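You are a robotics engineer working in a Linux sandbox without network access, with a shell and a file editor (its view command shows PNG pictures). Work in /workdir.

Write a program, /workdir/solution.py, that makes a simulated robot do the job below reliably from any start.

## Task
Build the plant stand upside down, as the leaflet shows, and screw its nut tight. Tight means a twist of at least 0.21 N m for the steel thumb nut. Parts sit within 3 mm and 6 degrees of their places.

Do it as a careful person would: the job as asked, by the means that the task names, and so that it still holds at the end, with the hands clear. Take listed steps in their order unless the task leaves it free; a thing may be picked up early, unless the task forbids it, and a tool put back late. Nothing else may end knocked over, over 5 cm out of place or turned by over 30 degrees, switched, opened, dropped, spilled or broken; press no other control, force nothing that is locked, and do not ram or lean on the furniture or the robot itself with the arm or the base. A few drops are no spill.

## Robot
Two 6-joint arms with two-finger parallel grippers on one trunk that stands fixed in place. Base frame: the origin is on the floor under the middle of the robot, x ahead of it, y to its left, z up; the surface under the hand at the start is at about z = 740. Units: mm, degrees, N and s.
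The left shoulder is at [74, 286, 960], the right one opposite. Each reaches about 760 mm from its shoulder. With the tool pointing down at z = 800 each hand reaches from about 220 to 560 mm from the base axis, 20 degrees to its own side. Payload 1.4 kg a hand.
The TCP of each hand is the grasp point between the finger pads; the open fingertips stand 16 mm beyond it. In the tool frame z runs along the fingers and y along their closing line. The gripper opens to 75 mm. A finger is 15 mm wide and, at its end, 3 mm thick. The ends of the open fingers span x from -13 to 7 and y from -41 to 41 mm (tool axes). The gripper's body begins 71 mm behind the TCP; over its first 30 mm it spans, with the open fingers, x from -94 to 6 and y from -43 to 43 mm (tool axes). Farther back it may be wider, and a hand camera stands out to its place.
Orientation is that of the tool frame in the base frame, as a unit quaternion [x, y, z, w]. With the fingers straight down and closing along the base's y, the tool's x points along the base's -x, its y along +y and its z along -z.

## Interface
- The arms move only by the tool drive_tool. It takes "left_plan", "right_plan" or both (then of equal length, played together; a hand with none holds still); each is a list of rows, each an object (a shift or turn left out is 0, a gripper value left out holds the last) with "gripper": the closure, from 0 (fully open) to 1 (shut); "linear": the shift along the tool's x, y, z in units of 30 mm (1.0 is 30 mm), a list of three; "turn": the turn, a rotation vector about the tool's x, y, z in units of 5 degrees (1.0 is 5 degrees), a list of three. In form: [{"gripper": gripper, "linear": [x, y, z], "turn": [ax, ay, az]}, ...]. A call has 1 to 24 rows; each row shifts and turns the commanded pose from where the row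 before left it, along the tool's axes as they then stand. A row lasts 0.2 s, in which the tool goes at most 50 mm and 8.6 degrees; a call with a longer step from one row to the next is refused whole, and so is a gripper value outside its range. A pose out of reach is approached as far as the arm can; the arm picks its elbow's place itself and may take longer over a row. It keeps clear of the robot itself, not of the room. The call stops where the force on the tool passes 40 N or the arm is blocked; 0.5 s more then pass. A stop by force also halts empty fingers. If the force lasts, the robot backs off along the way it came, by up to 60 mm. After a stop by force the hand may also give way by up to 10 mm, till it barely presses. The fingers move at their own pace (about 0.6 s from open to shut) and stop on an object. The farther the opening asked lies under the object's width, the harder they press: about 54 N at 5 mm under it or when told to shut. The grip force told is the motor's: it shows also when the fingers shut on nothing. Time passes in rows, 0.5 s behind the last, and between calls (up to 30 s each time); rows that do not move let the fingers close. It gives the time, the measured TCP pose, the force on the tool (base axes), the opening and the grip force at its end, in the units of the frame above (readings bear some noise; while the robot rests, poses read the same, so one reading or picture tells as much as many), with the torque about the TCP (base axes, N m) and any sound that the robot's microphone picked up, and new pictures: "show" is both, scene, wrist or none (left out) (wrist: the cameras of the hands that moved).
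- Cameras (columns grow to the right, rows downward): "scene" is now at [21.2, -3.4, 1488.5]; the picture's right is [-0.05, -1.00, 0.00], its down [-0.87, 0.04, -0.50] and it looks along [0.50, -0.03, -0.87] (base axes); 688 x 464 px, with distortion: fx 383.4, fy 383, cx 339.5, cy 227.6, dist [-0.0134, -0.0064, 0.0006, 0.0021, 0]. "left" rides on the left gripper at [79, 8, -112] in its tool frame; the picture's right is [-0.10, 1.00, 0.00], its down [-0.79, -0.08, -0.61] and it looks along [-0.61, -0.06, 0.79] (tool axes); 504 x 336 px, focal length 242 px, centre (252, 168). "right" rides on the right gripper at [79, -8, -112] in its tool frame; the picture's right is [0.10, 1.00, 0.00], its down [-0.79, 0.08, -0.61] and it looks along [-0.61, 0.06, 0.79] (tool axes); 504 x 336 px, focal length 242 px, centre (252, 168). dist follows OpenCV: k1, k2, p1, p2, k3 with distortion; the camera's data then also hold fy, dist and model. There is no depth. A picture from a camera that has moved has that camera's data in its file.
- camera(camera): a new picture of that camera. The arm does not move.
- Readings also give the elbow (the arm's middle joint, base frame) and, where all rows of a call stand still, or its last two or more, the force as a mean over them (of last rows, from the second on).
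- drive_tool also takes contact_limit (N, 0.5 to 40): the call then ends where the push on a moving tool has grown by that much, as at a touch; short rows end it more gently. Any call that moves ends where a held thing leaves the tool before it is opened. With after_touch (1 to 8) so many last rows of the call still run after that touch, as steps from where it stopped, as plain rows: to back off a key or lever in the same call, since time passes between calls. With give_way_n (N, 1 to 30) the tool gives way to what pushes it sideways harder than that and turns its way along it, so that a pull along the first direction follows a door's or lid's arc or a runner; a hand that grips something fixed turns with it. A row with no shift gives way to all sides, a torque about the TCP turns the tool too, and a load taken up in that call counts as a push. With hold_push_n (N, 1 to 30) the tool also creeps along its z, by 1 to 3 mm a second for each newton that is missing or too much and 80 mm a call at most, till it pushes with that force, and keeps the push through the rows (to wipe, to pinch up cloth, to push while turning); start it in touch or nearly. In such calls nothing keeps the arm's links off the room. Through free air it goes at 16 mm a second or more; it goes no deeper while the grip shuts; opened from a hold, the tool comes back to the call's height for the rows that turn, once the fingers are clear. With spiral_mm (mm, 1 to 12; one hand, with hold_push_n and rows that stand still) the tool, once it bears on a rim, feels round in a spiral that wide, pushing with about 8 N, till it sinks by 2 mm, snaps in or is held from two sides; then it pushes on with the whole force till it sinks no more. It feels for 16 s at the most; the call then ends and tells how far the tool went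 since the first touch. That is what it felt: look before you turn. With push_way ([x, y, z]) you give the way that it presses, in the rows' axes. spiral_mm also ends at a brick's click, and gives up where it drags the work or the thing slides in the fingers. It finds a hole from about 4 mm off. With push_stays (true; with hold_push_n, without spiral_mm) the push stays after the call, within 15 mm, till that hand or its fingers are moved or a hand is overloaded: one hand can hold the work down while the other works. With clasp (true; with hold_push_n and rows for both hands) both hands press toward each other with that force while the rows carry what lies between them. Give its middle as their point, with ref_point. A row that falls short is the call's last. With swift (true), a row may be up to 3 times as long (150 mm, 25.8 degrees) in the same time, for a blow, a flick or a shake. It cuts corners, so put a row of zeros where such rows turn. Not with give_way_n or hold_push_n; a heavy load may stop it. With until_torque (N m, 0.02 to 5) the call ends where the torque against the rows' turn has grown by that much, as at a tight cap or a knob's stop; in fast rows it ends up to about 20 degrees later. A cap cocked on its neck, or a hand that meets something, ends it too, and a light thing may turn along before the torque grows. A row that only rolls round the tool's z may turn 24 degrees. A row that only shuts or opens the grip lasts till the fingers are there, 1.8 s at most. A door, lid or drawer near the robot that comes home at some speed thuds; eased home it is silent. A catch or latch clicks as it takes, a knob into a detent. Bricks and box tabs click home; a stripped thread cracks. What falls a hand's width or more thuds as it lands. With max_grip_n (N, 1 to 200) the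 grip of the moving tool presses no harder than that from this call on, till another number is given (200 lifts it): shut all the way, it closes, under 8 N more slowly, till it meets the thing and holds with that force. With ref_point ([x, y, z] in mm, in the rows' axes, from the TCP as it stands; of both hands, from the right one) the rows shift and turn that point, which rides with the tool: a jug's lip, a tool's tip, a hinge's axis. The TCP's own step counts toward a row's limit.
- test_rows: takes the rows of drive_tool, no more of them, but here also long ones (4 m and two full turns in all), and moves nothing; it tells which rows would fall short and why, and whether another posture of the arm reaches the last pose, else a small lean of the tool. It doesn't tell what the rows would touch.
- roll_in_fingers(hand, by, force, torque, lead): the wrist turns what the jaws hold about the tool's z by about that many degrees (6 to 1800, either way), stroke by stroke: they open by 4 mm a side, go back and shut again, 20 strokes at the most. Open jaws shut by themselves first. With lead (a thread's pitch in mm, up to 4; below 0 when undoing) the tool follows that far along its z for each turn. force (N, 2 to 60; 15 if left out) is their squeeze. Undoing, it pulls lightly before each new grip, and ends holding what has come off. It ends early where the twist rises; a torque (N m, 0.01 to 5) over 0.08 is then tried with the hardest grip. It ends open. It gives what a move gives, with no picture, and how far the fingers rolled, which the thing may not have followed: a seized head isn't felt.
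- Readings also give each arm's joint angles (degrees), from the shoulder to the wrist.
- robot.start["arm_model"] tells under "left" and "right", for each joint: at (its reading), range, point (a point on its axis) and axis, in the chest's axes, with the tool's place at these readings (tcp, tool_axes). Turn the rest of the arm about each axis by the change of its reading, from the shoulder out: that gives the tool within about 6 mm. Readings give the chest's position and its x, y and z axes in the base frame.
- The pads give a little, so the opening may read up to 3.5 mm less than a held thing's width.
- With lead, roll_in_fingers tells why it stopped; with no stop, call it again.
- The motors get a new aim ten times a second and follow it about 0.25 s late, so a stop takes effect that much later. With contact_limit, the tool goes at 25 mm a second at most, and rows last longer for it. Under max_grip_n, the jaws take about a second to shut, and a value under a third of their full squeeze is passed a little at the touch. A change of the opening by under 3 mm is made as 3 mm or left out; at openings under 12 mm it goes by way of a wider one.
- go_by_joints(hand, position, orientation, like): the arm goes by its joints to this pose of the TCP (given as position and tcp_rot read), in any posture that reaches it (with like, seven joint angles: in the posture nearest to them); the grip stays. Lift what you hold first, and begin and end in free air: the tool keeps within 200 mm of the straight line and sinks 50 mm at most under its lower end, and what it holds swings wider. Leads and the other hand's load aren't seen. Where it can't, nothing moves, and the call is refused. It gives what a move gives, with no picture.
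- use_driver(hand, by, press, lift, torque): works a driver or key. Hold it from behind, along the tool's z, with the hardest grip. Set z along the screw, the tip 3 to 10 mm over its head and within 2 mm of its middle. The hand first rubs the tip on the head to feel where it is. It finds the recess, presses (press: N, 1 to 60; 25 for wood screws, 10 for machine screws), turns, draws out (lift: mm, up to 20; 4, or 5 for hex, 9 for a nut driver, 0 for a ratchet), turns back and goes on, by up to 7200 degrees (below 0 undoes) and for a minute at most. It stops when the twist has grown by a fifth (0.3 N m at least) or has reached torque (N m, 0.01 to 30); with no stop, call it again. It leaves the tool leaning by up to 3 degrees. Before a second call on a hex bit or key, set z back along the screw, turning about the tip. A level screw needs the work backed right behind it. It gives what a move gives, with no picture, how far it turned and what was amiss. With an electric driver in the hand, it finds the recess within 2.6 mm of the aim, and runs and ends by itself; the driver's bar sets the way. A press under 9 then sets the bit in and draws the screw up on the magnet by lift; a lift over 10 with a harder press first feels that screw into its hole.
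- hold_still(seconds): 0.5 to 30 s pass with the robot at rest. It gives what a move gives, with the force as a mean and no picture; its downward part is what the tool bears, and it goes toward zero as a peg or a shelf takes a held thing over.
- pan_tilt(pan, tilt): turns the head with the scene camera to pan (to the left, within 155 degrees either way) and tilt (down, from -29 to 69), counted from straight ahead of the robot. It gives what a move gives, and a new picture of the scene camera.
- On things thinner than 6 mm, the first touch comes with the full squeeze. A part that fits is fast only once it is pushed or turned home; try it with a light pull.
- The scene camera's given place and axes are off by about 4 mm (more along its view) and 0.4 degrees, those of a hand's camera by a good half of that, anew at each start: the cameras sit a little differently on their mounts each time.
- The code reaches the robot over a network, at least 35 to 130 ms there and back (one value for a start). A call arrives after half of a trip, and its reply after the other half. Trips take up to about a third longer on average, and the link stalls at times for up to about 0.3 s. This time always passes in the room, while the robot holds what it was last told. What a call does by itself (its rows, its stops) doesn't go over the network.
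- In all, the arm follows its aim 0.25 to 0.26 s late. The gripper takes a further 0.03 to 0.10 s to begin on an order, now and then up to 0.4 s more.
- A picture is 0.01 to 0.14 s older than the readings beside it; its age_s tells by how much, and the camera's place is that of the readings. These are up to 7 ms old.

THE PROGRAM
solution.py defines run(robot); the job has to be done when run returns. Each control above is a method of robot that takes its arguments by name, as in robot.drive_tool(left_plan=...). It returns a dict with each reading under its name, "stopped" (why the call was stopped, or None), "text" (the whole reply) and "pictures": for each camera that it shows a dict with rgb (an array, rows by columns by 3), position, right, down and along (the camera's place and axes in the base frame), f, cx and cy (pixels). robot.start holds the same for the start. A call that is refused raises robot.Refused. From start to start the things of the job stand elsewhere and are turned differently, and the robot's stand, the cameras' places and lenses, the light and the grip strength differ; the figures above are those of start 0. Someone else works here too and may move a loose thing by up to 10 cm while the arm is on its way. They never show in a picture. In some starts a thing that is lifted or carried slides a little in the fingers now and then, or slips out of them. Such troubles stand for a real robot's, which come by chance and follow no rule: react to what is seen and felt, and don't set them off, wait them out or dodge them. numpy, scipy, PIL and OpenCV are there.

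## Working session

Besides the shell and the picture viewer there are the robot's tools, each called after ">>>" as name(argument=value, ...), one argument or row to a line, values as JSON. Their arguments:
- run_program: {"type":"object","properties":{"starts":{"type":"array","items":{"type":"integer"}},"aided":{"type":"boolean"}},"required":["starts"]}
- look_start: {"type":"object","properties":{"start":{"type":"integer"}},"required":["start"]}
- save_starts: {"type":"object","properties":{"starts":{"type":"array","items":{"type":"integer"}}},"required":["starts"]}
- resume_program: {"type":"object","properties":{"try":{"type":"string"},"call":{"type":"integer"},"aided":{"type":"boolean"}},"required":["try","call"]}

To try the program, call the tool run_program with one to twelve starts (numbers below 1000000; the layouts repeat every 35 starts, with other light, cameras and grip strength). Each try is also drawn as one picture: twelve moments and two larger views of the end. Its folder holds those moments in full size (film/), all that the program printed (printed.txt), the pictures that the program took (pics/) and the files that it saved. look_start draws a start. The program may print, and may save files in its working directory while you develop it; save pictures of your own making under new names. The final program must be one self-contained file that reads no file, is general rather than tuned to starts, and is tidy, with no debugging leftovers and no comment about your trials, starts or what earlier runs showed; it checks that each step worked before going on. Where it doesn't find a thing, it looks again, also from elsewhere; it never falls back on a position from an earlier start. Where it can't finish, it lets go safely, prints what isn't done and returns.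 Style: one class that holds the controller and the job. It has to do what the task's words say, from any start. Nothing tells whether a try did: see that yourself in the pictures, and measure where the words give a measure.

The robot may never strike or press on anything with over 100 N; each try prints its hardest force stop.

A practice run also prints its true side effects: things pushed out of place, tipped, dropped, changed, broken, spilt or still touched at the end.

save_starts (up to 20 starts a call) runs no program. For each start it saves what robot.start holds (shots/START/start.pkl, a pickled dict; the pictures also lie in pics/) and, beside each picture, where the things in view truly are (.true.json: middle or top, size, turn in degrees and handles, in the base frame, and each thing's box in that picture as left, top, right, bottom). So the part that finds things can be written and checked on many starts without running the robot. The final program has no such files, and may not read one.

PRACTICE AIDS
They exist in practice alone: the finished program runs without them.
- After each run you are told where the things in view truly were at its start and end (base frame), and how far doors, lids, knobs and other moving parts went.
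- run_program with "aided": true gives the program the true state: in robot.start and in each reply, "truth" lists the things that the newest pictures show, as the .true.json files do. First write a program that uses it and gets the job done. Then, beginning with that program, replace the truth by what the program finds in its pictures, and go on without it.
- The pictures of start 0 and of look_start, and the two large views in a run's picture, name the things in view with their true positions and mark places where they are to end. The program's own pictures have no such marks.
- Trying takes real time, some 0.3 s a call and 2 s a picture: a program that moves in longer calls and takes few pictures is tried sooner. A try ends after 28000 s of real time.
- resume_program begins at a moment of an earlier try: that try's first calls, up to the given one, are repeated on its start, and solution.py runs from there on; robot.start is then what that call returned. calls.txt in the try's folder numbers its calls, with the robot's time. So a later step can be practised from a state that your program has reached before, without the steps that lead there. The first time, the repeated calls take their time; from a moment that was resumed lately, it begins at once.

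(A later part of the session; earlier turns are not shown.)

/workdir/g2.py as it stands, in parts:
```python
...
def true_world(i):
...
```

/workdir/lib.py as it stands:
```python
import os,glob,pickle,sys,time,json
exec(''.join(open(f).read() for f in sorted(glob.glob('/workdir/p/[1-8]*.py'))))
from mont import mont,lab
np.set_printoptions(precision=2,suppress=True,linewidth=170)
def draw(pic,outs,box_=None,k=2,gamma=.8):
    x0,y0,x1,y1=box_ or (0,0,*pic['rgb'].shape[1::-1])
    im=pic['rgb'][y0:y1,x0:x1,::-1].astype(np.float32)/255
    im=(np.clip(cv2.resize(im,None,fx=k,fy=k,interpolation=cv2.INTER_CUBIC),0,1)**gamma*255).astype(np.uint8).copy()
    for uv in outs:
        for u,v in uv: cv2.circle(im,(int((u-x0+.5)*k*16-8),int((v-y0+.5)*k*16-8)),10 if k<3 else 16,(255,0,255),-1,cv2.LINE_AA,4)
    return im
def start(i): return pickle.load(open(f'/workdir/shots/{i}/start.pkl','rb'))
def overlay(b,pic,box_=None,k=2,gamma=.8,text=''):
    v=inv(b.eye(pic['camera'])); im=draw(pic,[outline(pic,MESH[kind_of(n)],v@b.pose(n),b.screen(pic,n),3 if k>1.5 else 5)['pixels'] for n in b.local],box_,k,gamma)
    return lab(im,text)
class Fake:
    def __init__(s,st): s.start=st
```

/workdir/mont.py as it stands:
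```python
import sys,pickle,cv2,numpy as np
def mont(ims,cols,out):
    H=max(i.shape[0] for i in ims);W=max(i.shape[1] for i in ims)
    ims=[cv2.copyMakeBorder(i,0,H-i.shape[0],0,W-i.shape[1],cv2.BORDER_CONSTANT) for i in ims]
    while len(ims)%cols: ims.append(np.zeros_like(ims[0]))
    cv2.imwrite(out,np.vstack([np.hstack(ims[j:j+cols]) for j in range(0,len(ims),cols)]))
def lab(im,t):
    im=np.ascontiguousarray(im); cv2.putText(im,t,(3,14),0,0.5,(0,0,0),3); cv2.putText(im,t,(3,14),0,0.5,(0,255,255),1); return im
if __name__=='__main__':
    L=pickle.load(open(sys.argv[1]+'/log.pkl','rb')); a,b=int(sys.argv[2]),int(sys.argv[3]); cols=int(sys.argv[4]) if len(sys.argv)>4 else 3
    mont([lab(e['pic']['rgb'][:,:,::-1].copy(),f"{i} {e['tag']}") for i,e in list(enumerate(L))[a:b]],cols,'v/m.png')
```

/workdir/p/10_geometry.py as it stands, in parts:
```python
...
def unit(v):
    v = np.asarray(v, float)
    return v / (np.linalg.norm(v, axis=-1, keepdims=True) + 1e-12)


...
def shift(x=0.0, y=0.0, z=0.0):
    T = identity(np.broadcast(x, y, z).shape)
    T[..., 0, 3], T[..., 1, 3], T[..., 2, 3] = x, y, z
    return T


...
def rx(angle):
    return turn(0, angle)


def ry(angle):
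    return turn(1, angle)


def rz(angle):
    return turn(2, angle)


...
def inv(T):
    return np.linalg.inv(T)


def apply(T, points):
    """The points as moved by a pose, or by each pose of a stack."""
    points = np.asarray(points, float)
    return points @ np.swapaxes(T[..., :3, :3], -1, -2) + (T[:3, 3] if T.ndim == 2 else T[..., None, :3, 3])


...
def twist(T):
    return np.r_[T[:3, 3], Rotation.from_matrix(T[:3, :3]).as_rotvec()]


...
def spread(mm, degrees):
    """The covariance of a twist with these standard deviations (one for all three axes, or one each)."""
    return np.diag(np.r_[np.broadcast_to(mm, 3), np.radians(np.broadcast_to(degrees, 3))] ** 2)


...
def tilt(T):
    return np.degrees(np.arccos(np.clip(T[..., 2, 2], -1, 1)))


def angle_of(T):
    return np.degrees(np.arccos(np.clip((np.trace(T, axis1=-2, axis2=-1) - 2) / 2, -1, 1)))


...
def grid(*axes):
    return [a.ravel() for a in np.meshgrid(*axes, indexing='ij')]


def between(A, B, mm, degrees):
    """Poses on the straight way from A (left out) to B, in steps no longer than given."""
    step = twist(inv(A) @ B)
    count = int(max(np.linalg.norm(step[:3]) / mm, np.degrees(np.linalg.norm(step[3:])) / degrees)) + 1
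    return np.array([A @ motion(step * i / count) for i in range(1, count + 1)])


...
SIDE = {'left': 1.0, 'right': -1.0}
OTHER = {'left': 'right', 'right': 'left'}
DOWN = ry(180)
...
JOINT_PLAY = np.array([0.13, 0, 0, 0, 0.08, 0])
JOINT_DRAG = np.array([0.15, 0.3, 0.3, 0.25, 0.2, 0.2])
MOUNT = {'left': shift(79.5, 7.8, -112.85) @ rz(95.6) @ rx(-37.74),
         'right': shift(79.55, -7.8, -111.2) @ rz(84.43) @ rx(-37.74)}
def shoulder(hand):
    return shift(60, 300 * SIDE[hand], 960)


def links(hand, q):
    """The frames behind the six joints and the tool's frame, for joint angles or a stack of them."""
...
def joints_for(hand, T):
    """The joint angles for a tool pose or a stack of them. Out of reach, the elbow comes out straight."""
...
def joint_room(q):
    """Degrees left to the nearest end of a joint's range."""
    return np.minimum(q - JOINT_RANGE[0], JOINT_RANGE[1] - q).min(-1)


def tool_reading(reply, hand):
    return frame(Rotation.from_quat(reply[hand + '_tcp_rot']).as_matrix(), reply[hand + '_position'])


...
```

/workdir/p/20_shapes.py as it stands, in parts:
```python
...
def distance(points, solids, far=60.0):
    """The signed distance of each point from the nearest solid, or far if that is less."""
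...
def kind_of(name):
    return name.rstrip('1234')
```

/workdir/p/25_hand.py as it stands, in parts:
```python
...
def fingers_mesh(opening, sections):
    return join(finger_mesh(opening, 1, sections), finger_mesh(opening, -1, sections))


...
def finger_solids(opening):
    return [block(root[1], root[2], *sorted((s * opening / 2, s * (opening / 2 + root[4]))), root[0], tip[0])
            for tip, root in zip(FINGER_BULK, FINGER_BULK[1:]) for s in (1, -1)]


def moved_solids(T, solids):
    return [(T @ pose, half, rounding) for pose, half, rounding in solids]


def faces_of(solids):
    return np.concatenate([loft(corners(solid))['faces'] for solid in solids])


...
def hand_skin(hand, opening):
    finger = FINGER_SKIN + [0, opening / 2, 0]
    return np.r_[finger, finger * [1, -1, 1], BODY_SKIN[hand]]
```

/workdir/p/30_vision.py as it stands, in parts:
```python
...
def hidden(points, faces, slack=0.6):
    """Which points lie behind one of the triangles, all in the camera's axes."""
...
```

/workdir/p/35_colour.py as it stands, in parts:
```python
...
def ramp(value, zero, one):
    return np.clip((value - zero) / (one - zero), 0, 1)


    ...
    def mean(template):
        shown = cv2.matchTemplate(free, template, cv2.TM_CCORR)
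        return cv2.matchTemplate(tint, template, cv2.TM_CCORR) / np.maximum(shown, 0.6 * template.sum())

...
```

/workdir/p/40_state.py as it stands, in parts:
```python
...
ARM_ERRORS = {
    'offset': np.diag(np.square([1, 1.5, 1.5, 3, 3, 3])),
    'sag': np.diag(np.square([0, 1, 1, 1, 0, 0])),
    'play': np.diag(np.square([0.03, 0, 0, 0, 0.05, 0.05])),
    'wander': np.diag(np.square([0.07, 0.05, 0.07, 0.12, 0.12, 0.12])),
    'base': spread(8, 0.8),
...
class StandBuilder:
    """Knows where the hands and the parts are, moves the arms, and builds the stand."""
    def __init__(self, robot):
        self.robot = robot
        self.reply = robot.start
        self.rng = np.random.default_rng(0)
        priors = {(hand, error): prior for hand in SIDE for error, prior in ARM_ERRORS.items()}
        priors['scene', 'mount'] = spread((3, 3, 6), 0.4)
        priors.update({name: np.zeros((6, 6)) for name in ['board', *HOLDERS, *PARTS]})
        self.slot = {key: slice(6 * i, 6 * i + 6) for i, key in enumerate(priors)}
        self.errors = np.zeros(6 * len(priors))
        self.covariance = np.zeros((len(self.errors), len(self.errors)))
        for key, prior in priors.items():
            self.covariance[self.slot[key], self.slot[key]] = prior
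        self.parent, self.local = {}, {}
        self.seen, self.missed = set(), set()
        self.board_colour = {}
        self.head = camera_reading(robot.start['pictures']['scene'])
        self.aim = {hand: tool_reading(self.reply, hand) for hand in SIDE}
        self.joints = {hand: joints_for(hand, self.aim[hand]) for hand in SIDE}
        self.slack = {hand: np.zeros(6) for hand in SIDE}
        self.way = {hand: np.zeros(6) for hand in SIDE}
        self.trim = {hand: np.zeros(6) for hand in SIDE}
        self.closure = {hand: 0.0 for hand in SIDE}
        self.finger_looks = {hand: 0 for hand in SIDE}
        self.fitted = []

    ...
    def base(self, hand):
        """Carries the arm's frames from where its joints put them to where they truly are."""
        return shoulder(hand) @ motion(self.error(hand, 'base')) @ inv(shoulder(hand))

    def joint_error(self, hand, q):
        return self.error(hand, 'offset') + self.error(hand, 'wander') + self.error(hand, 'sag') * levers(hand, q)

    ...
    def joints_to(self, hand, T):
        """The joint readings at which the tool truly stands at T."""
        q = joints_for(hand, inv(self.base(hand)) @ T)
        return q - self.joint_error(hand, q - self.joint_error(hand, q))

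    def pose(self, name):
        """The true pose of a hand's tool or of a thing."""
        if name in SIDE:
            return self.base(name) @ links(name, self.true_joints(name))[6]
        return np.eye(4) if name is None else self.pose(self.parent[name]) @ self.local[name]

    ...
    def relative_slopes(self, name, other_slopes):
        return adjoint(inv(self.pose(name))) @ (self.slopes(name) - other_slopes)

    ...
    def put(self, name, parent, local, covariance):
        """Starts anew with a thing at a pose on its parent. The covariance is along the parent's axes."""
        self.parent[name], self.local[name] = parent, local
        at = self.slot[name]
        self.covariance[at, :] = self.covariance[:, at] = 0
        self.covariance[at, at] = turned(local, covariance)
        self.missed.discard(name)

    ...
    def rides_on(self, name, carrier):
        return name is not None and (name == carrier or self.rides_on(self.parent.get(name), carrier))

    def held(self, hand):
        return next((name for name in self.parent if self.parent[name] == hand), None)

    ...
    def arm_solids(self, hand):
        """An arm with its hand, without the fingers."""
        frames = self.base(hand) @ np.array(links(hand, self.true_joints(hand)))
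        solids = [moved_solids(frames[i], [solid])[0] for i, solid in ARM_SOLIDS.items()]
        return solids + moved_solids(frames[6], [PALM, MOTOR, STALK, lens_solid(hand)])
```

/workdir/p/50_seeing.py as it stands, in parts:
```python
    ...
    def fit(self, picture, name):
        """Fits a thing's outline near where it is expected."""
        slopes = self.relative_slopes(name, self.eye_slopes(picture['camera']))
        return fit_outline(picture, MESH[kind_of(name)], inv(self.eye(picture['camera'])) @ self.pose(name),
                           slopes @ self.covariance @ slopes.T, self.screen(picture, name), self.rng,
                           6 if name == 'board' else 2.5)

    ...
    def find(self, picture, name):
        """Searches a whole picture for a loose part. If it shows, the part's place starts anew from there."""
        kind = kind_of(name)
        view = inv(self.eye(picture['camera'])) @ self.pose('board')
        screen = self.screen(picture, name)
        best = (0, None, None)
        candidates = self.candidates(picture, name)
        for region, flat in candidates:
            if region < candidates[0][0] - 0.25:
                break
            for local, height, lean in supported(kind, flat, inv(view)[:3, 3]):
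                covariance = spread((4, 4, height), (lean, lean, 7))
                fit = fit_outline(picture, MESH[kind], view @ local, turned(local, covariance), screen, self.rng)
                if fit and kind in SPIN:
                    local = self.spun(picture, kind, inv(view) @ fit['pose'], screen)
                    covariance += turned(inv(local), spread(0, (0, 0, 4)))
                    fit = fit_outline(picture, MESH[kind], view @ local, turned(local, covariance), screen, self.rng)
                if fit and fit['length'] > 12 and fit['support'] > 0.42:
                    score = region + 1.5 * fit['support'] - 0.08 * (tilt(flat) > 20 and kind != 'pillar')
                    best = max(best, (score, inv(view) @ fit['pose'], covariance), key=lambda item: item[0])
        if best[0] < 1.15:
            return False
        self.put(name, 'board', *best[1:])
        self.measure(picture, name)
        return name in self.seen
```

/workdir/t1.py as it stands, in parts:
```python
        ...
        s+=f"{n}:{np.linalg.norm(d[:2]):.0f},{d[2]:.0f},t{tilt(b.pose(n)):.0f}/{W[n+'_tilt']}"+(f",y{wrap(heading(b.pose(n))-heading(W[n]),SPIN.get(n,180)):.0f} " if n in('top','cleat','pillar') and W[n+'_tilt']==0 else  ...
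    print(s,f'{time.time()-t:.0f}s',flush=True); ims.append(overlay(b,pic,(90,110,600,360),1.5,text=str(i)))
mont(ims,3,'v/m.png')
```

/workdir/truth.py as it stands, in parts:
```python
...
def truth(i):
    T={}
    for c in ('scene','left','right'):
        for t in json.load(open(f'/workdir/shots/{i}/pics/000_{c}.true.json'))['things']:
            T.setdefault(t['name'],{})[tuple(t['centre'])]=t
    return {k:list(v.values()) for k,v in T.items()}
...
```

View /workdir/v/m.png

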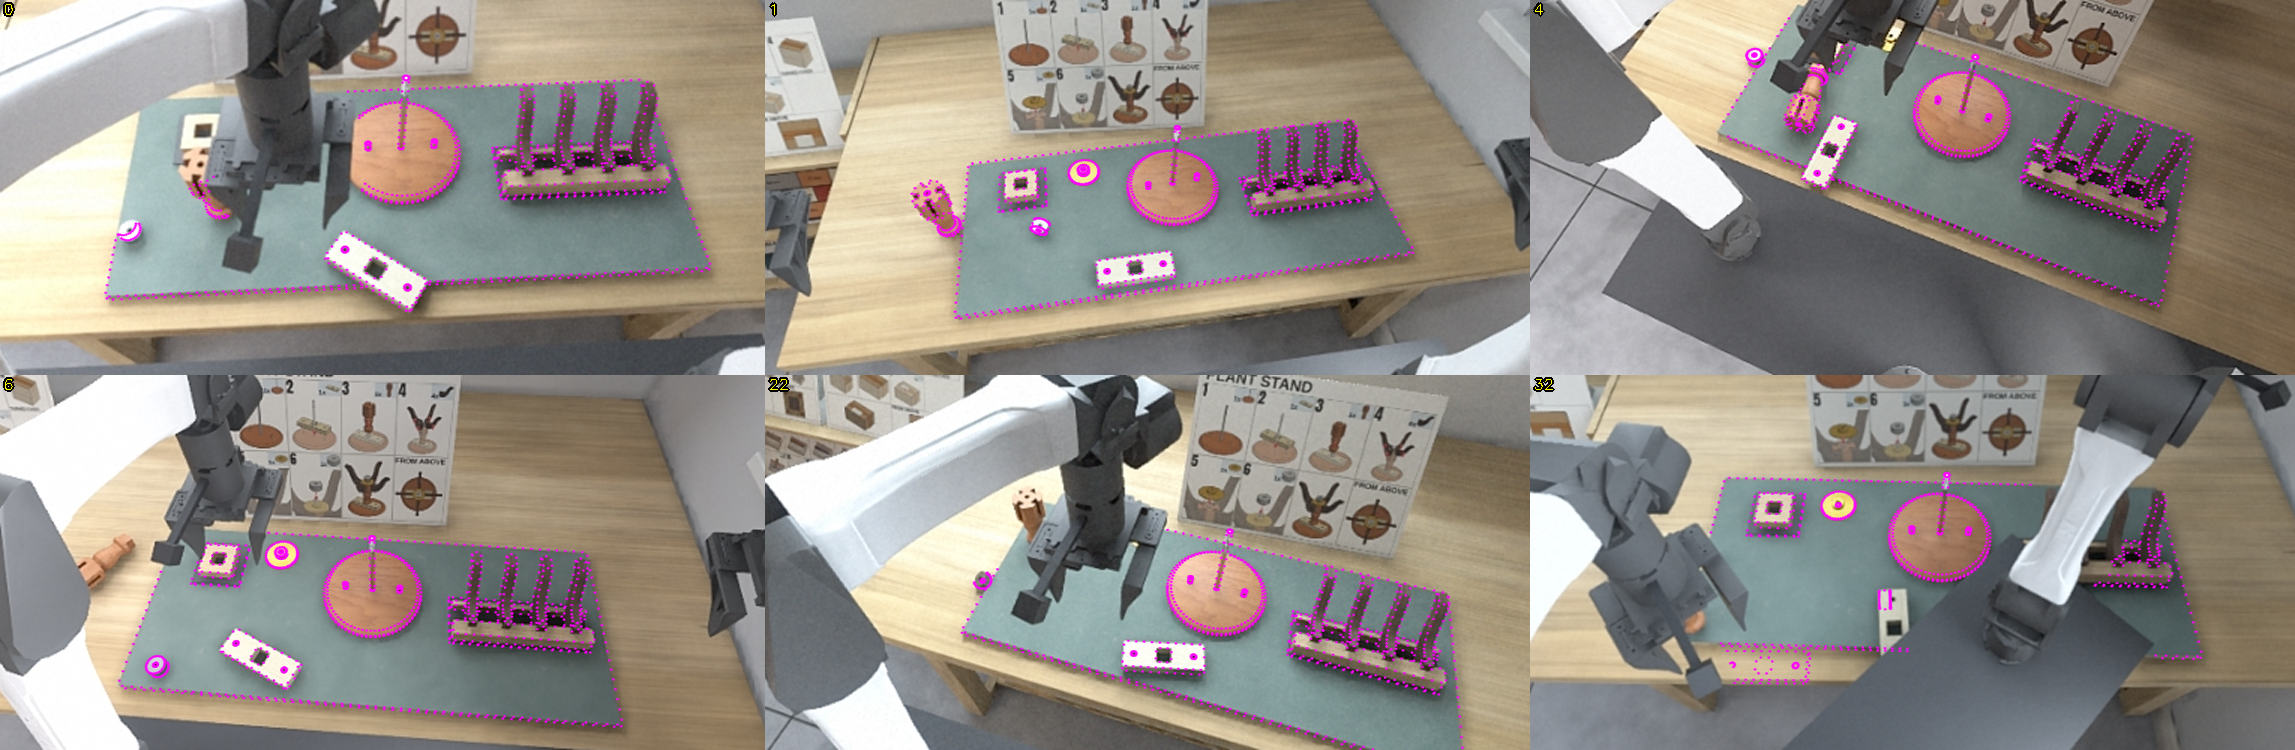

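```bash
cd /workdir; cat > p/60_moving.py <<'E'
    # ------------------------------------------------------------ moving

    def drive(self, hand, path, free=True, **limits):
        """Leads an arm through joint readings, a row each. False if it was stopped.

        Where the arm ends in free air, what it falls short by is added to its later aims.
        """
        for first in range(0, len(path), 24):
            rows, travel = [], np.zeros(6)
            for q in path[first:first + 24]:
                travel += np.abs(q - self.wanted[hand])
                self.way[hand] = np.clip(self.way[hand] + (q - self.wanted[hand]) / 0.15, -1, 1)
                aim = links(hand, q + self.trim[hand] + self.way[hand] * (JOINT_DRAG + JOINT_PLAY))[6]
                for part in between(self.aim[hand], aim, 48, 8.4):
                    step = twist(inv(self.aim[hand]) @ part)
                    rows.append({'linear': list(step[:3] / 30), 'turn': list(np.degrees(step[3:]) / 5),
                                 'gripper': self.closure[hand]})
                    self.aim[hand] = part
                self.wanted[hand] = q
            if not self.send(hand, rows, travel, **limits):
                return False
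        if free:
            short = self.wanted[hand] + self.way[hand] * JOINT_PLAY - self.joints[hand]
            self.trim[hand] = np.clip(self.trim[hand] + 0.6 * short, -2.5, 2.5)
        return True

    def send(self, hand, rows, travel, **limits):
        """Runs rows and takes over the readings. False if the arm was stopped or fell short."""
        for first in range(0, len(rows), 24):
            self.reply = self.robot.drive_tool(**{hand + '_plan': rows[first:first + 24]}, **limits)
            halted = bool(self.reply['stopped']) or 'out of reach' in self.reply['text']
            if halted:
                break
        self.read(hand, travel)
        if halted:
            self.aim[hand], self.wanted[hand] = tool_reading(self.reply, hand), self.joints[hand]
        return not halted

    def read(self, hand, travel):
        """Follows the play in an arm's joints, and lets its unexplained errors wander, as it has moved."""
        q = joints_for(hand, tool_reading(self.reply, hand))
        moved = q - self.joints[hand]
        self.slack[hand] = np.where(travel > 1.5, self.way[hand], np.clip(self.slack[hand] + moved / 0.13, -1, 1))
        self.joints[hand] = q
        keep, at = np.exp(-0.04 - np.linalg.norm(travel) / 40), self.slot[hand, 'wander']
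        self.errors[at] *= keep
        self.covariance[at, :] *= keep
        self.covariance[:, at] *= keep
        self.covariance[at, at] += (1 - keep ** 2) * ARM_ERRORS['wander']

    def goal(self, hand):
        """Where the tool was last meant to be."""
        q = self.wanted[hand]
        return self.base(hand) @ links(hand, q + self.joint_error(hand, q))[6]

    def follow(self, hand, poses, **limits):
        return self.drive(hand, self.joints_to(hand, np.asarray(poses)), **limits)

    def line(self, hand, T, mm=12, degrees=4, **limits):
        """Moves the tool straight to a pose, by at most so much a row."""
        return self.follow(hand, between(self.goal(hand), T, mm, degrees), **limits)

    def settle(self, hand, T, tolerance, point=(0, 0, 0), tries=4):
        """Nudges the tool till a point that rides with it is within a tolerance of where it is at T."""
        for _ in range(tries):
            miss = apply(T, point) - apply(self.pose(hand), point)
            if np.linalg.norm(miss * [1, 1, 0.6]) < tolerance and angle_of(inv(T) @ self.pose(hand)) < 0.8:
                return True
            if not self.line(hand, T):
                break
        return False

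    def grip(self, hand, opening, **limits):
        """Opens or shuts the fingers where the hand is. Gives the opening that they reach."""
        self.closure[hand] = float(np.clip(1 - opening / FULL_OPENING, 0, 1))
        self.send(hand, [{'gripper': self.closure[hand]}] * 3, np.zeros(6), **limits)
        return self.opening(hand)

    # ------------------------------------------------------------ keeping clear

    def obstacles(self, hand, leave_out=()):
        things = [name for name in self.local if name not in leave_out and not self.rides_on(name, hand)]
        other = OTHER[hand]
        return (self.solids(things) + moved_solids(self.pose('board'), [TABLE, LEAFLET]) + TRUNK
                + self.arm_solids(other) + moved_solids(self.pose(other), finger_solids(self.opening(other))))

    def carried(self, carrier):
        """Points all over the things that ride on a hand or a thing, in its axes."""
        points = [apply(inv(self.pose(carrier)) @ self.pose(name), SKIN[kind_of(name)])
                  for name in self.local if self.rides_on(name, carrier)]
        return np.concatenate(points + [np.zeros((0, 3))])

    def clearance(self, hand, q, points, solids):
        """For each row of joint readings: how far the arm, and points that ride with its tool, are from solids."""
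        frames = self.base(hand) @ np.array(links(hand, q + self.joint_error(hand, q)))
        result = distance(apply(frames[6], points).reshape(-1, 3), solids, 40).reshape(len(q), -1).min(1)
        balls = np.concatenate([apply(frames[link], centres) for link, _, centres in ARM_BALLS], 1)
        radii = np.concatenate([[radius] * len(centres) for _, radius, centres in ARM_BALLS])
        return np.minimum(result, (distance(balls.reshape(-1, 3), solids, 90).reshape(len(q), -1) - radii).min(1))

    def doubt(self, hand):
        """How unsure the tool's place over the board is, in mm."""
        slopes = self.relative_slopes(hand, self.slopes('board'))[:3]
        return np.sqrt(np.trace(slopes @ self.covariance @ slopes.T))

    def route(self, hand, goal):
        """Joint readings from here to a goal, between which the arm and its load keep clear. None if none."""
        start, solids = self.wanted[hand], self.obstacles(hand)
        points = np.r_[hand_skin(hand, self.opening(hand)), self.carried(hand)]
        ends = np.array([start, goal])
        tools = self.base(hand) @ links(hand, ends + self.joint_error(hand, ends))[6]
        margin, at_ends = min(12 + 1.5 * self.doubt(hand), 38), self.clearance(hand, ends, points, solids)
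        lifted = np.array([shift(z=up) @ T @ shift(z=-back) for T in tools
                           for up, back in ((50, 0), (110, 0), (190, 0), (30, 50), (90, 70), (170, 90))])
        share = self.rng.uniform(size=(50, 1))
        scattered = start + (goal - start) * share + self.rng.normal([0, -18, 5, 0, 0, 0], [14, 14, 20, 22, 14, 14], (50, 6))
        stops = np.r_[self.joints_to(hand, lifted), scattered]
        stops = stops[joint_room(stops) > 3]
        nodes = np.r_[ends, stops[self.clearance(hand, stops, points, solids) > margin]]
        length = np.linalg.norm((nodes[:, None] - nodes) * [8, 8, 6, 4, 3, 2], axis=2)

        def open_between(a, b):
            q = np.linspace(nodes[a], nodes[b], int(length[a, b] / 14) + 3)
            marks = apply(links(hand, q)[6], [(0, 0, 0), (80, 0, -110)])[:, None]
            away = np.linalg.norm(marks - apply(links(hand, ends)[6], [(0, 0, 0), (80, 0, -110)]), axis=3).max(2)
            needed = np.minimum(margin, (at_ends - 1.5 + 0.12 * away).min(1))
            return all((self.clearance(hand, q[part], points, solids) > needed[part]).all()
                       for part in (slice(2, None, 4), slice(None)))

        queue, before = [(0, 0, 0, 0)], {}
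        for _ in range(400):
            if not queue or 1 in before:
                break
            _, cost, node, origin = heapq.heappop(queue)
            if node not in before and (node == 0 or open_between(origin, node)):
                before[node] = origin
                for other in set(range(len(nodes))) - set(before):
                    so_far = cost + length[node, other] + 40
                    heapq.heappush(queue, (so_far + 1.5 * length[other, 1], so_far, other, node))
        if 1 not in before:
            return None
        chain = [1]
        while chain[-1]:
            chain.append(before[chain[-1]])
        return nodes[chain[::-1]]

    def travel(self, hand, T):
        """Takes the tool to a pose through free air. False if there is no way or the arm was stopped."""
        route = self.route(hand, self.joints_to(hand, T))
        if route is None:
            return False
        path = []
        for a, b in zip(route, route[1:]):
            tools = links(hand, np.linspace(a, b, 21))[6]
            steps = inv(tools[:-1]) @ tools[1:]
            rows = 20 * max(np.linalg.norm(steps[:, :3, 3], axis=1).max() / (34 if self.held(hand) else 44),
                            angle_of(steps).max() / 7.8)
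            speed = np.r_[0.4, np.ones(max(int(np.ceil(rows - 0.95)), 0)), 0.4, 0.15]
            path += list(a + (b - a) * (np.cumsum(speed) / speed.sum())[:, None])
        return self.drive(hand, path)

    def park(self, hand):
        """Takes a hand up and aside, out of the scene camera's view of the board."""
        middle = self.pose('board')[:3, 3]
        bearing = np.clip(np.degrees(np.arctan2(middle[1], middle[0])), -50, 50) / 2 + 47 * SIDE[hand]
        T = shoulder(hand) @ rz(bearing) @ shift(270, 0, 50) @ DOWN
        return np.linalg.norm((self.pose(hand) - T)[:3, 3]) < 40 or self.travel(hand, T)

    def viewpoint(self, hand, targets, ranges, heights, cost=None):
        """A tool pose from which the hand's camera has a free view of points. None if there is none."""
        middle = targets.mean(0)
        bearing, height, reach, roll = grid(np.arange(0, 360, 15), heights, ranges, np.arange(-150, 151, 30))
        sights = shift(*middle) @ rz(bearing) @ ry(90 + height) @ shift(z=-reach)
        tools = sights @ rz(90 + roll) @ rx(-19) @ inv(MOUNT[hand])
        q = self.joints_to(hand, tools)
        costs = np.abs(q - self.wanted[hand]) @ [1, 1, 0.7, 0.5, 0.5, 0.4] / 100 + (reach - min(ranges)) / 60
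        costs += ramp(joint_room(q), 18, 5) + (0 if cost is None else cost(sights[:, :3, 2]))
        order = np.argsort(costs)
        order = order[joint_room(q[order]) > 5][:900]
        solids, points = self.obstacles(hand), np.r_[hand_skin(hand, self.opening(hand)), self.carried(hand)]
        screen = np.concatenate([apply(self.pose(name), MESH[kind_of(name)]['faces']) for name in self.local]
                                + [faces_of(TRUNK[:1] + self.arm_solids(OTHER[hand])),
                                   apply(self.pose(OTHER[hand]),
                                         fingers_mesh(self.opening(OTHER[hand]), FINGER_BULK)['faces'])])
        best = (np.inf, None)
        for first in range(0, len(order), 30):
            some = order[first:first + 30]
            if costs[some[0]] > best[0]:
                break
            for i in some[self.clearance(hand, q[some], points, solids) > min(20 + 1.5 * self.doubt(hand), 39)]:
                if costs[i] < best[0]:
                    view = inv(tools[i] @ MOUNT[hand])
                    faces = apply(view, screen)
                    covered = hidden(apply(view, targets), faces[faces[..., 2].min(1) > 5], 30).mean()
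                    best = min(best, (costs[i] + 4 * covered, tools[i]), key=lambda item: item[0])
        return best[1]

E
python - <<'E'
s=open('/workdir/p/40_state.py').read()
s=s.replace("        self.slack = {hand","        self.wanted = dict(self.joints)\n        self.slack = {hand")
open('/workdir/p/40_state.py','w').write(s)
s=open('/workdir/p/10_geometry.py').read()
s=s.replace("JOINT_DRAG = np.array([0.15, 0.3, 0.3, 0.25, 0.2, 0.2])","JOINT_DRAG = np.array([0.13, 0.2, 0.2, 0.18, 0.17, 0.17])")
open('/workdir/p/10_geometry.py','w').write(s)
s=open('/workdir/p/50_seeing.py').read()
s=s.replace("score = region + 1.5 * fit['support'] - 0.08 * (tilt(flat) > 20 and kind != 'pillar')","score = region + 1.5 * fit['support'] - 0.2 * (tilt(flat) > 20 and kind in ('cleat', 'plate', 'nut'))")
open('/workdir/p/50_seeing.py','w').write(s)
E
cat > p/37_grasps.py <<'E'
# ---------------------------------------------------------------- grasps and seats

def pinch(x, lowest, bearing, lean):
    """Tool poses on a part: the pads' ends are centred over x, the lowest corner of a fingertip is at a height,
    and the fingers lean toward a bearing, with the camera behind them."""
    angle = np.radians(lean)
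    drop = 6 * np.cos(angle) + np.maximum(7 * np.sin(angle), -9 * np.sin(angle))
    return shift(x, 0, lowest + drop) @ rz(bearing) @ ry(-lean) @ DOWN @ shift(z=-10)


def grasps_of(kind):
    """The ways to hold a kind of part: tool poses in its frame, the widths held, and what each way costs."""
    around = np.arange(0, 360, 15)
    if kind == 'top':
        bearing, lean = grid(around, np.arange(0, 51, 10))
        return pinch(0, 150, bearing, lean), np.full(len(lean), 7.6), lean / 60
    if kind == 'cleat':
        x, bearing, lean = grid(np.arange(-54, 55, 6), [0, 180], np.arange(-30, 46, 5))
        return pinch(x, 3, bearing, lean), np.full(len(x), 44), np.abs(x) / 25 + np.abs(lean) / 60
    if kind == 'pillar':
        bearing, lean = grid(np.arange(0, 360, 45), np.arange(0, 111, 5))
        tools = shift(z=101) @ rz(bearing) @ ry(-lean) @ DOWN @ shift(3, 0, -4)
        return tools, np.where(bearing % 90, 51, 48), np.abs(lean - 35) / 50
    if kind == 'leg':
        x, lowest, lean = grid([20, 24, 28], [14, 17, 20], [10, 14, 18, 22, 26, 30])
        return pinch(x, lowest, 0, lean), np.full(len(x), 14), (lowest - 14) / 12 + np.abs(lean - 18) / 20
    bearing, lean = grid(around, np.arange(0, 46, 5))
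    if kind == 'plate':
        return pinch(0, 4, bearing, lean), np.full(len(lean), 20.9), lean / 25
    return pinch(0, 3, bearing, lean), np.full(len(lean), 29.7), lean / 30


GRASPS = {kind: grasps_of(kind) for kind in RESTS}
ROUND = ('top', 'plate', 'nut')

# Where each part belongs: on which part, in which poses, and how far above these it first meets the stand.
SEATS = {
    'cleat': ('top', shift(z=15.8) @ rz(np.array([0, 180])), ROD_TIP - 15.8),
    'pillar': ('top', shift(z=17.9) @ rz(np.arange(0, 360, 90)), ROD_TIP - 17.9),
    'leg': ('pillar', rz(np.arange(0, 360, 90)) @ shift(25.5, 0, 87.2), 39.8),
    'plate': ('top', shift(z=144.9) @ rz(np.arange(0, 360, 15)), ROD_TIP - 144.9),
    'nut': ('top', shift(z=156.9) @ rz(np.arange(0, 360, 15)), ROD_TIP - 156.9),
}


def backed_off(tools, mm):
    """Tool poses drawn back from a grasp, half along the fingers and half upward."""
    return shift(*np.moveaxis(mm * unit(UP - tools[..., :3, 2]), -1, 0)) @ tools


def opening_for(kind, width):
    return min(width + (20 if kind == 'leg' else 26), FULL_OPENING)


E
cat > p/70_planning.py <<'E'
    # ------------------------------------------------------------ choosing grasps and places

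    def strain(self, hand, tools):
        """What it costs to pass through the tool poses along the last axis but two: more near the joints' ends."""
        room = joint_room(self.joints_to(hand, tools)).min(-1)
        return np.where(room > 3, 3 * ramp(room, 16, 3) ** 2, np.inf)

    def cramp(self, hand, tools, opening, solids):
        """What it costs to have the hand at these poses: more near solids."""
        q = self.joints_to(hand, tools)
        tip = len(FINGER_SKIN)
        points = hand_skin(hand, opening)
        tips = np.r_[points[:2 * tip][points[:2 * tip, 2] > -5]]
        if distance(apply(tools, tips).reshape(-1, 3), solids, 5).min() < 0.3:
            return np.inf
        room = self.clearance(hand, q, points[points[:, 2] <= -5], solids).min()
        return 2 * ramp(room, 12, 3) ** 2 if room > 3 else np.inf

    def free_seats(self, name):
        """The poses on its parent that a part may still take."""
        _, seats, _ = SEATS[kind_of(name)]
        taken = [self.local[leg][:3, 3] for leg in LEGS if leg in self.fitted and name in LEGS]
        return np.array([seat for seat in seats if all(np.linalg.norm(seat[:3, 3] - at) > 15 for at in taken)])

    def ways_in(self, name):
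        """For each free seat: poses of a part from above the stand down to that seat."""
        parent, _, depth = SEATS[kind_of(name)]
        lifts = shift(z=np.linspace(depth + 15, 0, 4))
        return self.pose(parent) @ lifts @ self.free_seats(name)[:, None]

    def choose(self, name, ways, hands=tuple(SIDE), limit=np.inf):
        """The best way to take a part and lead it along one of several ways, each a row of its poses.

        Gives the cost, hand, grasp, width and number of the way, or None if nothing is cheaper than the limit.
        """
        kind = kind_of(name)
        riders = [other for other in self.local if self.rides_on(other, name)]
        best = None
        for hand in hands:
            holding = self.held(hand) == name
            grasps, widths, costs = GRASPS[kind]
            if holding:
                grasps, widths, costs = inv(self.local[name])[None], [self.opening(hand)], np.zeros(1)
            at = self.pose(name) @ grasps
            picks = np.stack([backed_off(at, 45), backed_off(at, 20), at, shift(z=50 * (kind != 'top')) @ at], 1)
            costs = costs + (0 if holding else self.strain(hand, picks))
            usable = np.flatnonzero(costs < limit)
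            tools = ways[None] @ grasps[usable, None, None]
            totals = costs[usable, None] + self.strain(hand, tools)
            if kind == 'nut' and len(usable):
                totals += self.strain(hand, (ways[:, :1] @ rz(np.array([-40, 40])))[None] @ grasps[usable, None, None]) / 2
            static = self.obstacles(hand, riders, False)
            cramps = {}
            for flat in np.argsort(totals, None)[:250]:
                i, way = np.unravel_index(flat, totals.shape)
                cost, grasp, opening = totals[i, way], usable[i], opening_for(kind, widths[usable[i]])
                if cost >= limit:
                    break
                if grasp not in cramps:
                    cramps[grasp] = 0 if holding else self.cramp(hand, picks[grasp, :3], opening,
                                                                 static + self.solids(riders))
                cost += cramps[grasp]
                if cost < limit:
                    leaving = backed_off(tools[i, way, -1:], 30)
                    cost += self.cramp(hand, np.r_[tools[i, way], leaving], widths[grasp] + 12, static)
                if cost < limit:
                    limit, best = cost, (cost, hand, grasps[grasp], widths[grasp], way)
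        return best

E
python - <<'E'
s=open('/workdir/p/60_moving.py').read()
s=s.replace("""    def obstacles(self, hand, leave_out=()):
        things = [name for name in self.local if name not in leave_out and not self.rides_on(name, hand)]
        other = OTHER[hand]
        return (self.solids(things) + moved_solids(self.pose('board'), [TABLE, LEAFLET]) + TRUNK
                + self.arm_solids(other) + moved_solids(self.pose(other), finger_solids(self.opening(other))))
""","""    def obstacles(self, hand, leave_out=(), other_arm=True):
        things = [name for name in self.local if name not in leave_out and not self.rides_on(name, hand)]
        solids = self.solids(things) + moved_solids(self.pose('board'), [TABLE, LEAFLET]) + TRUNK
        other = OTHER[hand]
        if other_arm:
            solids += self.arm_solids(other) + moved_solids(self.pose(other), finger_solids(self.opening(other)))
        return solids
""")
open('/workdir/p/60_moving.py','w').write(s)
s=open('/workdir/p/70_planning.py').read()
s=s.replace("""        tip = len(FINGER_SKIN)
        points = hand_skin(hand, opening)
        tips = np.r_[points[:2 * tip][points[:2 * tip, 2] > -5]]
        if distance(apply(tools, tips).reshape(-1, 3), solids, 5).min() < 0.3:""","""        points = hand_skin(hand, opening)
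        if distance(apply(tools, points[points[:, 2] > -5]).reshape(-1, 3), solids, 5).min() < 0.3:""")
open('/workdir/p/70_planning.py','w').write(s)
E
cat >> lib.py <<'E'
def ideal(i):
    """A builder that knows layout i from the truth."""
    from g2 import true_world
    W=true_world(i); b=StandBuilder(Fake(start(i%35))); z=spread(.1,.1); b.covariance*=1e-4
    b.put('board',None,W['board'],z)
    for n,l in HOLDERS.items(): b.put(n,'board',l,z)
    for l in LEGS: b.put(l,'rack',IN_RACK[l],z)
    for n in('top','cleat','pillar','plate','nut'):
        if n not in W: W[n]=W['board']@shift(0,350,0)
        T=W[n]
        if n=='pillar' and W.get('pillar_tilt',0)>45: T=T@shift(z=63.5)@rz(90)@ry(W['pillar_tilt'])@shift(z=-63.5); T=shift(z=(752 if apply(T,[0,0,63.5])[2]>768 else 740)-apply(T,SKIN[n])[:,2].min())@T
        b.put(n,'board',inv(W['board'])@T,z)
    return b
def describe(b,n,c):
    if c is None: return f'{n}:NONE'
    G=c[2]; return f"{n}:{c[0]:.1f}{c[1][0]},lean{180-tilt(G):.0f}"+(f',x{G[0,3]:.0f}' if n=='cleat' else '')
E
cat > t2.py <<'E'
from lib import *
for i in range(35):
    b=ideal(i); t=time.time(); s=f'{i:2d} '
    for n in('cleat','pillar','leg1','plate','nut'):
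        c=b.choose(n,b.ways_in(n)); s+=describe(b,n,c).ljust(26)
        p,seats,_=SEATS[kind_of(n)]; b.put(n,p,seats[c[4] if c else 0],spread(.1,.1)); b.fitted.append(n)
    print(s,f'{time.time()-t:.0f}s',flush=True)
E
export OMP_NUM_THREADS=1 OPENBLAS_NUM_THREADS=1; python t2.py
```

```text
 0 cleat:3.8l,lean45,x-37    pillar:0.0r,lean35        leg1:0.6r,lean26          plate:1.4l,lean35         nut:1.3l,lean40            3s
 1 cleat:7.3r,lean25,x16     pillar:0.5l,lean60        leg1:0.8r,lean30          plate:1.6r,lean40         nut:1.0r,lean30            1s
 2 cleat:NONE                pillar:0.0l,lean35        leg1:NONE                 plate:0.1l,lean0          nut:0.2l,lean5             3s
 3 cleat:NONE                pillar:0.0l,lean35        leg1:0.6r,lean22          plate:0.9l,lean20         nut:0.3l,lean10            3s
 4 cleat:NONE                pillar:0.3l,lean50        leg1:0.6l,lean22          plate:0.5l,lean10         nut:0.5l,lean15            2s
 5 cleat:2.2l,lean45,x-37    pillar:0.0l,lean35        leg1:NONE                 plate:1.0l,lean25         nut:1.0l,lean30            0s
 6 cleat:2.5l,lean30,x47     pillar:0.2l,lean45        leg1:0.6l,lean26          plate:0.6l,lean15         nut:0.6l,lean15            3s
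 7 cleat:4.1l,lean25,x52     pillar:0.2l,lean45        leg1:NONE                 plate:1.4l,lean35         nut:1.2r,lean35            1s
 8 cleat:2.2l,lean45,x-37    pillar:0.3l,lean45        leg1:0.8r,lean30          plate:1.0l,lean25         nut:1.1l,lean30            1s
 9 cleat:2.2l,lean45,x37     pillar:0.1l,lean40        leg1:NONE                 plate:1.2l,lean30         nut:1.2l,lean35            0s
10 cleat:4.0l,lean45,x-55    pillar:0.2l,lean45        leg1:NONE                 plate:1.3l,lean30         nut:1.3l,lean40            0s
11 cleat:2.2l,lean45,x37     pillar:0.6l,lean65        leg1:0.6r,lean26          plate:1.2r,lean30         nut:1.3l,lean40            1s
12 cleat:3.9l,lean25,x16     pillar:NONE               leg1:NONE                 plate:1.2l,lean30         nut:1.2l,lean35            1s
13 cleat:2.7l,lean45,x-43    pillar:0.2l,lean45        leg1:NONE                 plate:1.4l,lean35         nut:1.4l,lean40            0s
14 cleat:2.1r,lean30,x-5     pillar:1.1l,lean85        leg1:0.6r,lean22          plate:0.0r,lean0          nut:0.9l,lean25            5s
15 cleat:2.1l,lean30,x41     pillar:0.0l,lean35        leg1:0.6l,lean22          plate:0.6l,lean15         nut:0.5l,lean15            3s
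16 cleat:NONE                pillar:0.0l,lean35        leg1:0.6r,lean22          plate:0.6r,lean15         nut:0.4l,lean10            4s
17 cleat:2.2l,lean45,x37     pillar:0.1l,lean40        leg1:NONE                 plate:1.2l,lean30         nut:1.2l,lean35            0s
18 cleat:2.8l,lean25,x52     pillar:0.0l,lean35        leg1:NONE                 plate:1.0l,lean25         nut:0.8l,lean20            1s
19 cleat:2.2l,lean45,x-37    pillar:0.9l,lean80        leg1:NONE                 plate:1.2l,lean30         nut:1.2l,lean35            0s
20 cleat:2.7l,lean35,x-60    pillar:2.7r,lean60        leg1:0.6r,lean22          plate:0.8l,lean20         nut:0.8l,lean25            3s
21 cleat:1.8l,lean30,x5      pillar:0.0l,lean35        leg1:0.6r,lean22          plate:0.4l,lean10         nut:0.4l,lean10            4s
22 cleat:2.2l,lean45,x-37    pillar:0.1l,lean40        leg1:NONE                 plate:1.2l,lean30         nut:1.2l,lean35            0s
23 cleat:2.8r,lean30,x5      pillar:0.3l,lean50        leg1:4.2r,lean30          plate:1.6l,lean40         nut:1.0r,lean30            1s
24 cleat:2.9l,lean30,x-41    pillar:0.0l,lean35        leg1:0.8l,lean30          plate:0.6l,lean15         nut:0.6l,lean15            2s
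25 cleat:2.2l,lean45,x37     pillar:0.2l,lean40        leg1:NONE                 plate:1.2l,lean30         nut:1.3l,lean40            0s
26 cleat:3.4l,lean35,x-54    pillar:0.0l,lean35        leg1:0.6r,lean22          plate:0.8l,lean20         nut:0.7l,lean20            3s
27 cleat:2.2l,lean45,x-37    pillar:0.6l,lean65        leg1:0.6r,lean22          plate:0.2r,lean0          nut:0.5l,lean10            3s
28 cleat:2.2l,lean45,x37     pillar:0.0l,lean35        leg1:0.5r,lean26          plate:0.8l,lean20         nut:0.5l,lean15            3s
29 cleat:2.2l,lean45,x37     pillar:0.6l,lean65        leg1:0.6l,lean26          plate:0.0l,lean0          nut:0.2l,lean5             3s
30 cleat:2.9r,lean20,x-21    pillar:0.0r,lean35        leg1:0.6r,lean22          plate:1.0l,lean25         nut:1.0l,lean30            5s
31 cleat:2.2l,lean45,x37     pillar:0.0l,lean35        leg1:0.8r,lean30          plate:1.0l,lean25         nut:1.1l,lean30            1s
32 cleat:2.5r,lean25,x16     pillar:0.0r,lean35        leg1:0.9r,lean18          plate:0.0r,lean0          nut:0.0r,lean0             2s
33 cleat:2.9l,lean25,x16     pillar:0.1l,lean40        leg1:NONE                 plate:1.2l,lean30         nut:1.2l,lean35            1s
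34 cleat:2.9l,lean25,x-16    pillar:0.1l,lean40        leg1:NONE                 plate:1.2l,lean30         nut:1.2l,lean35            1s
```

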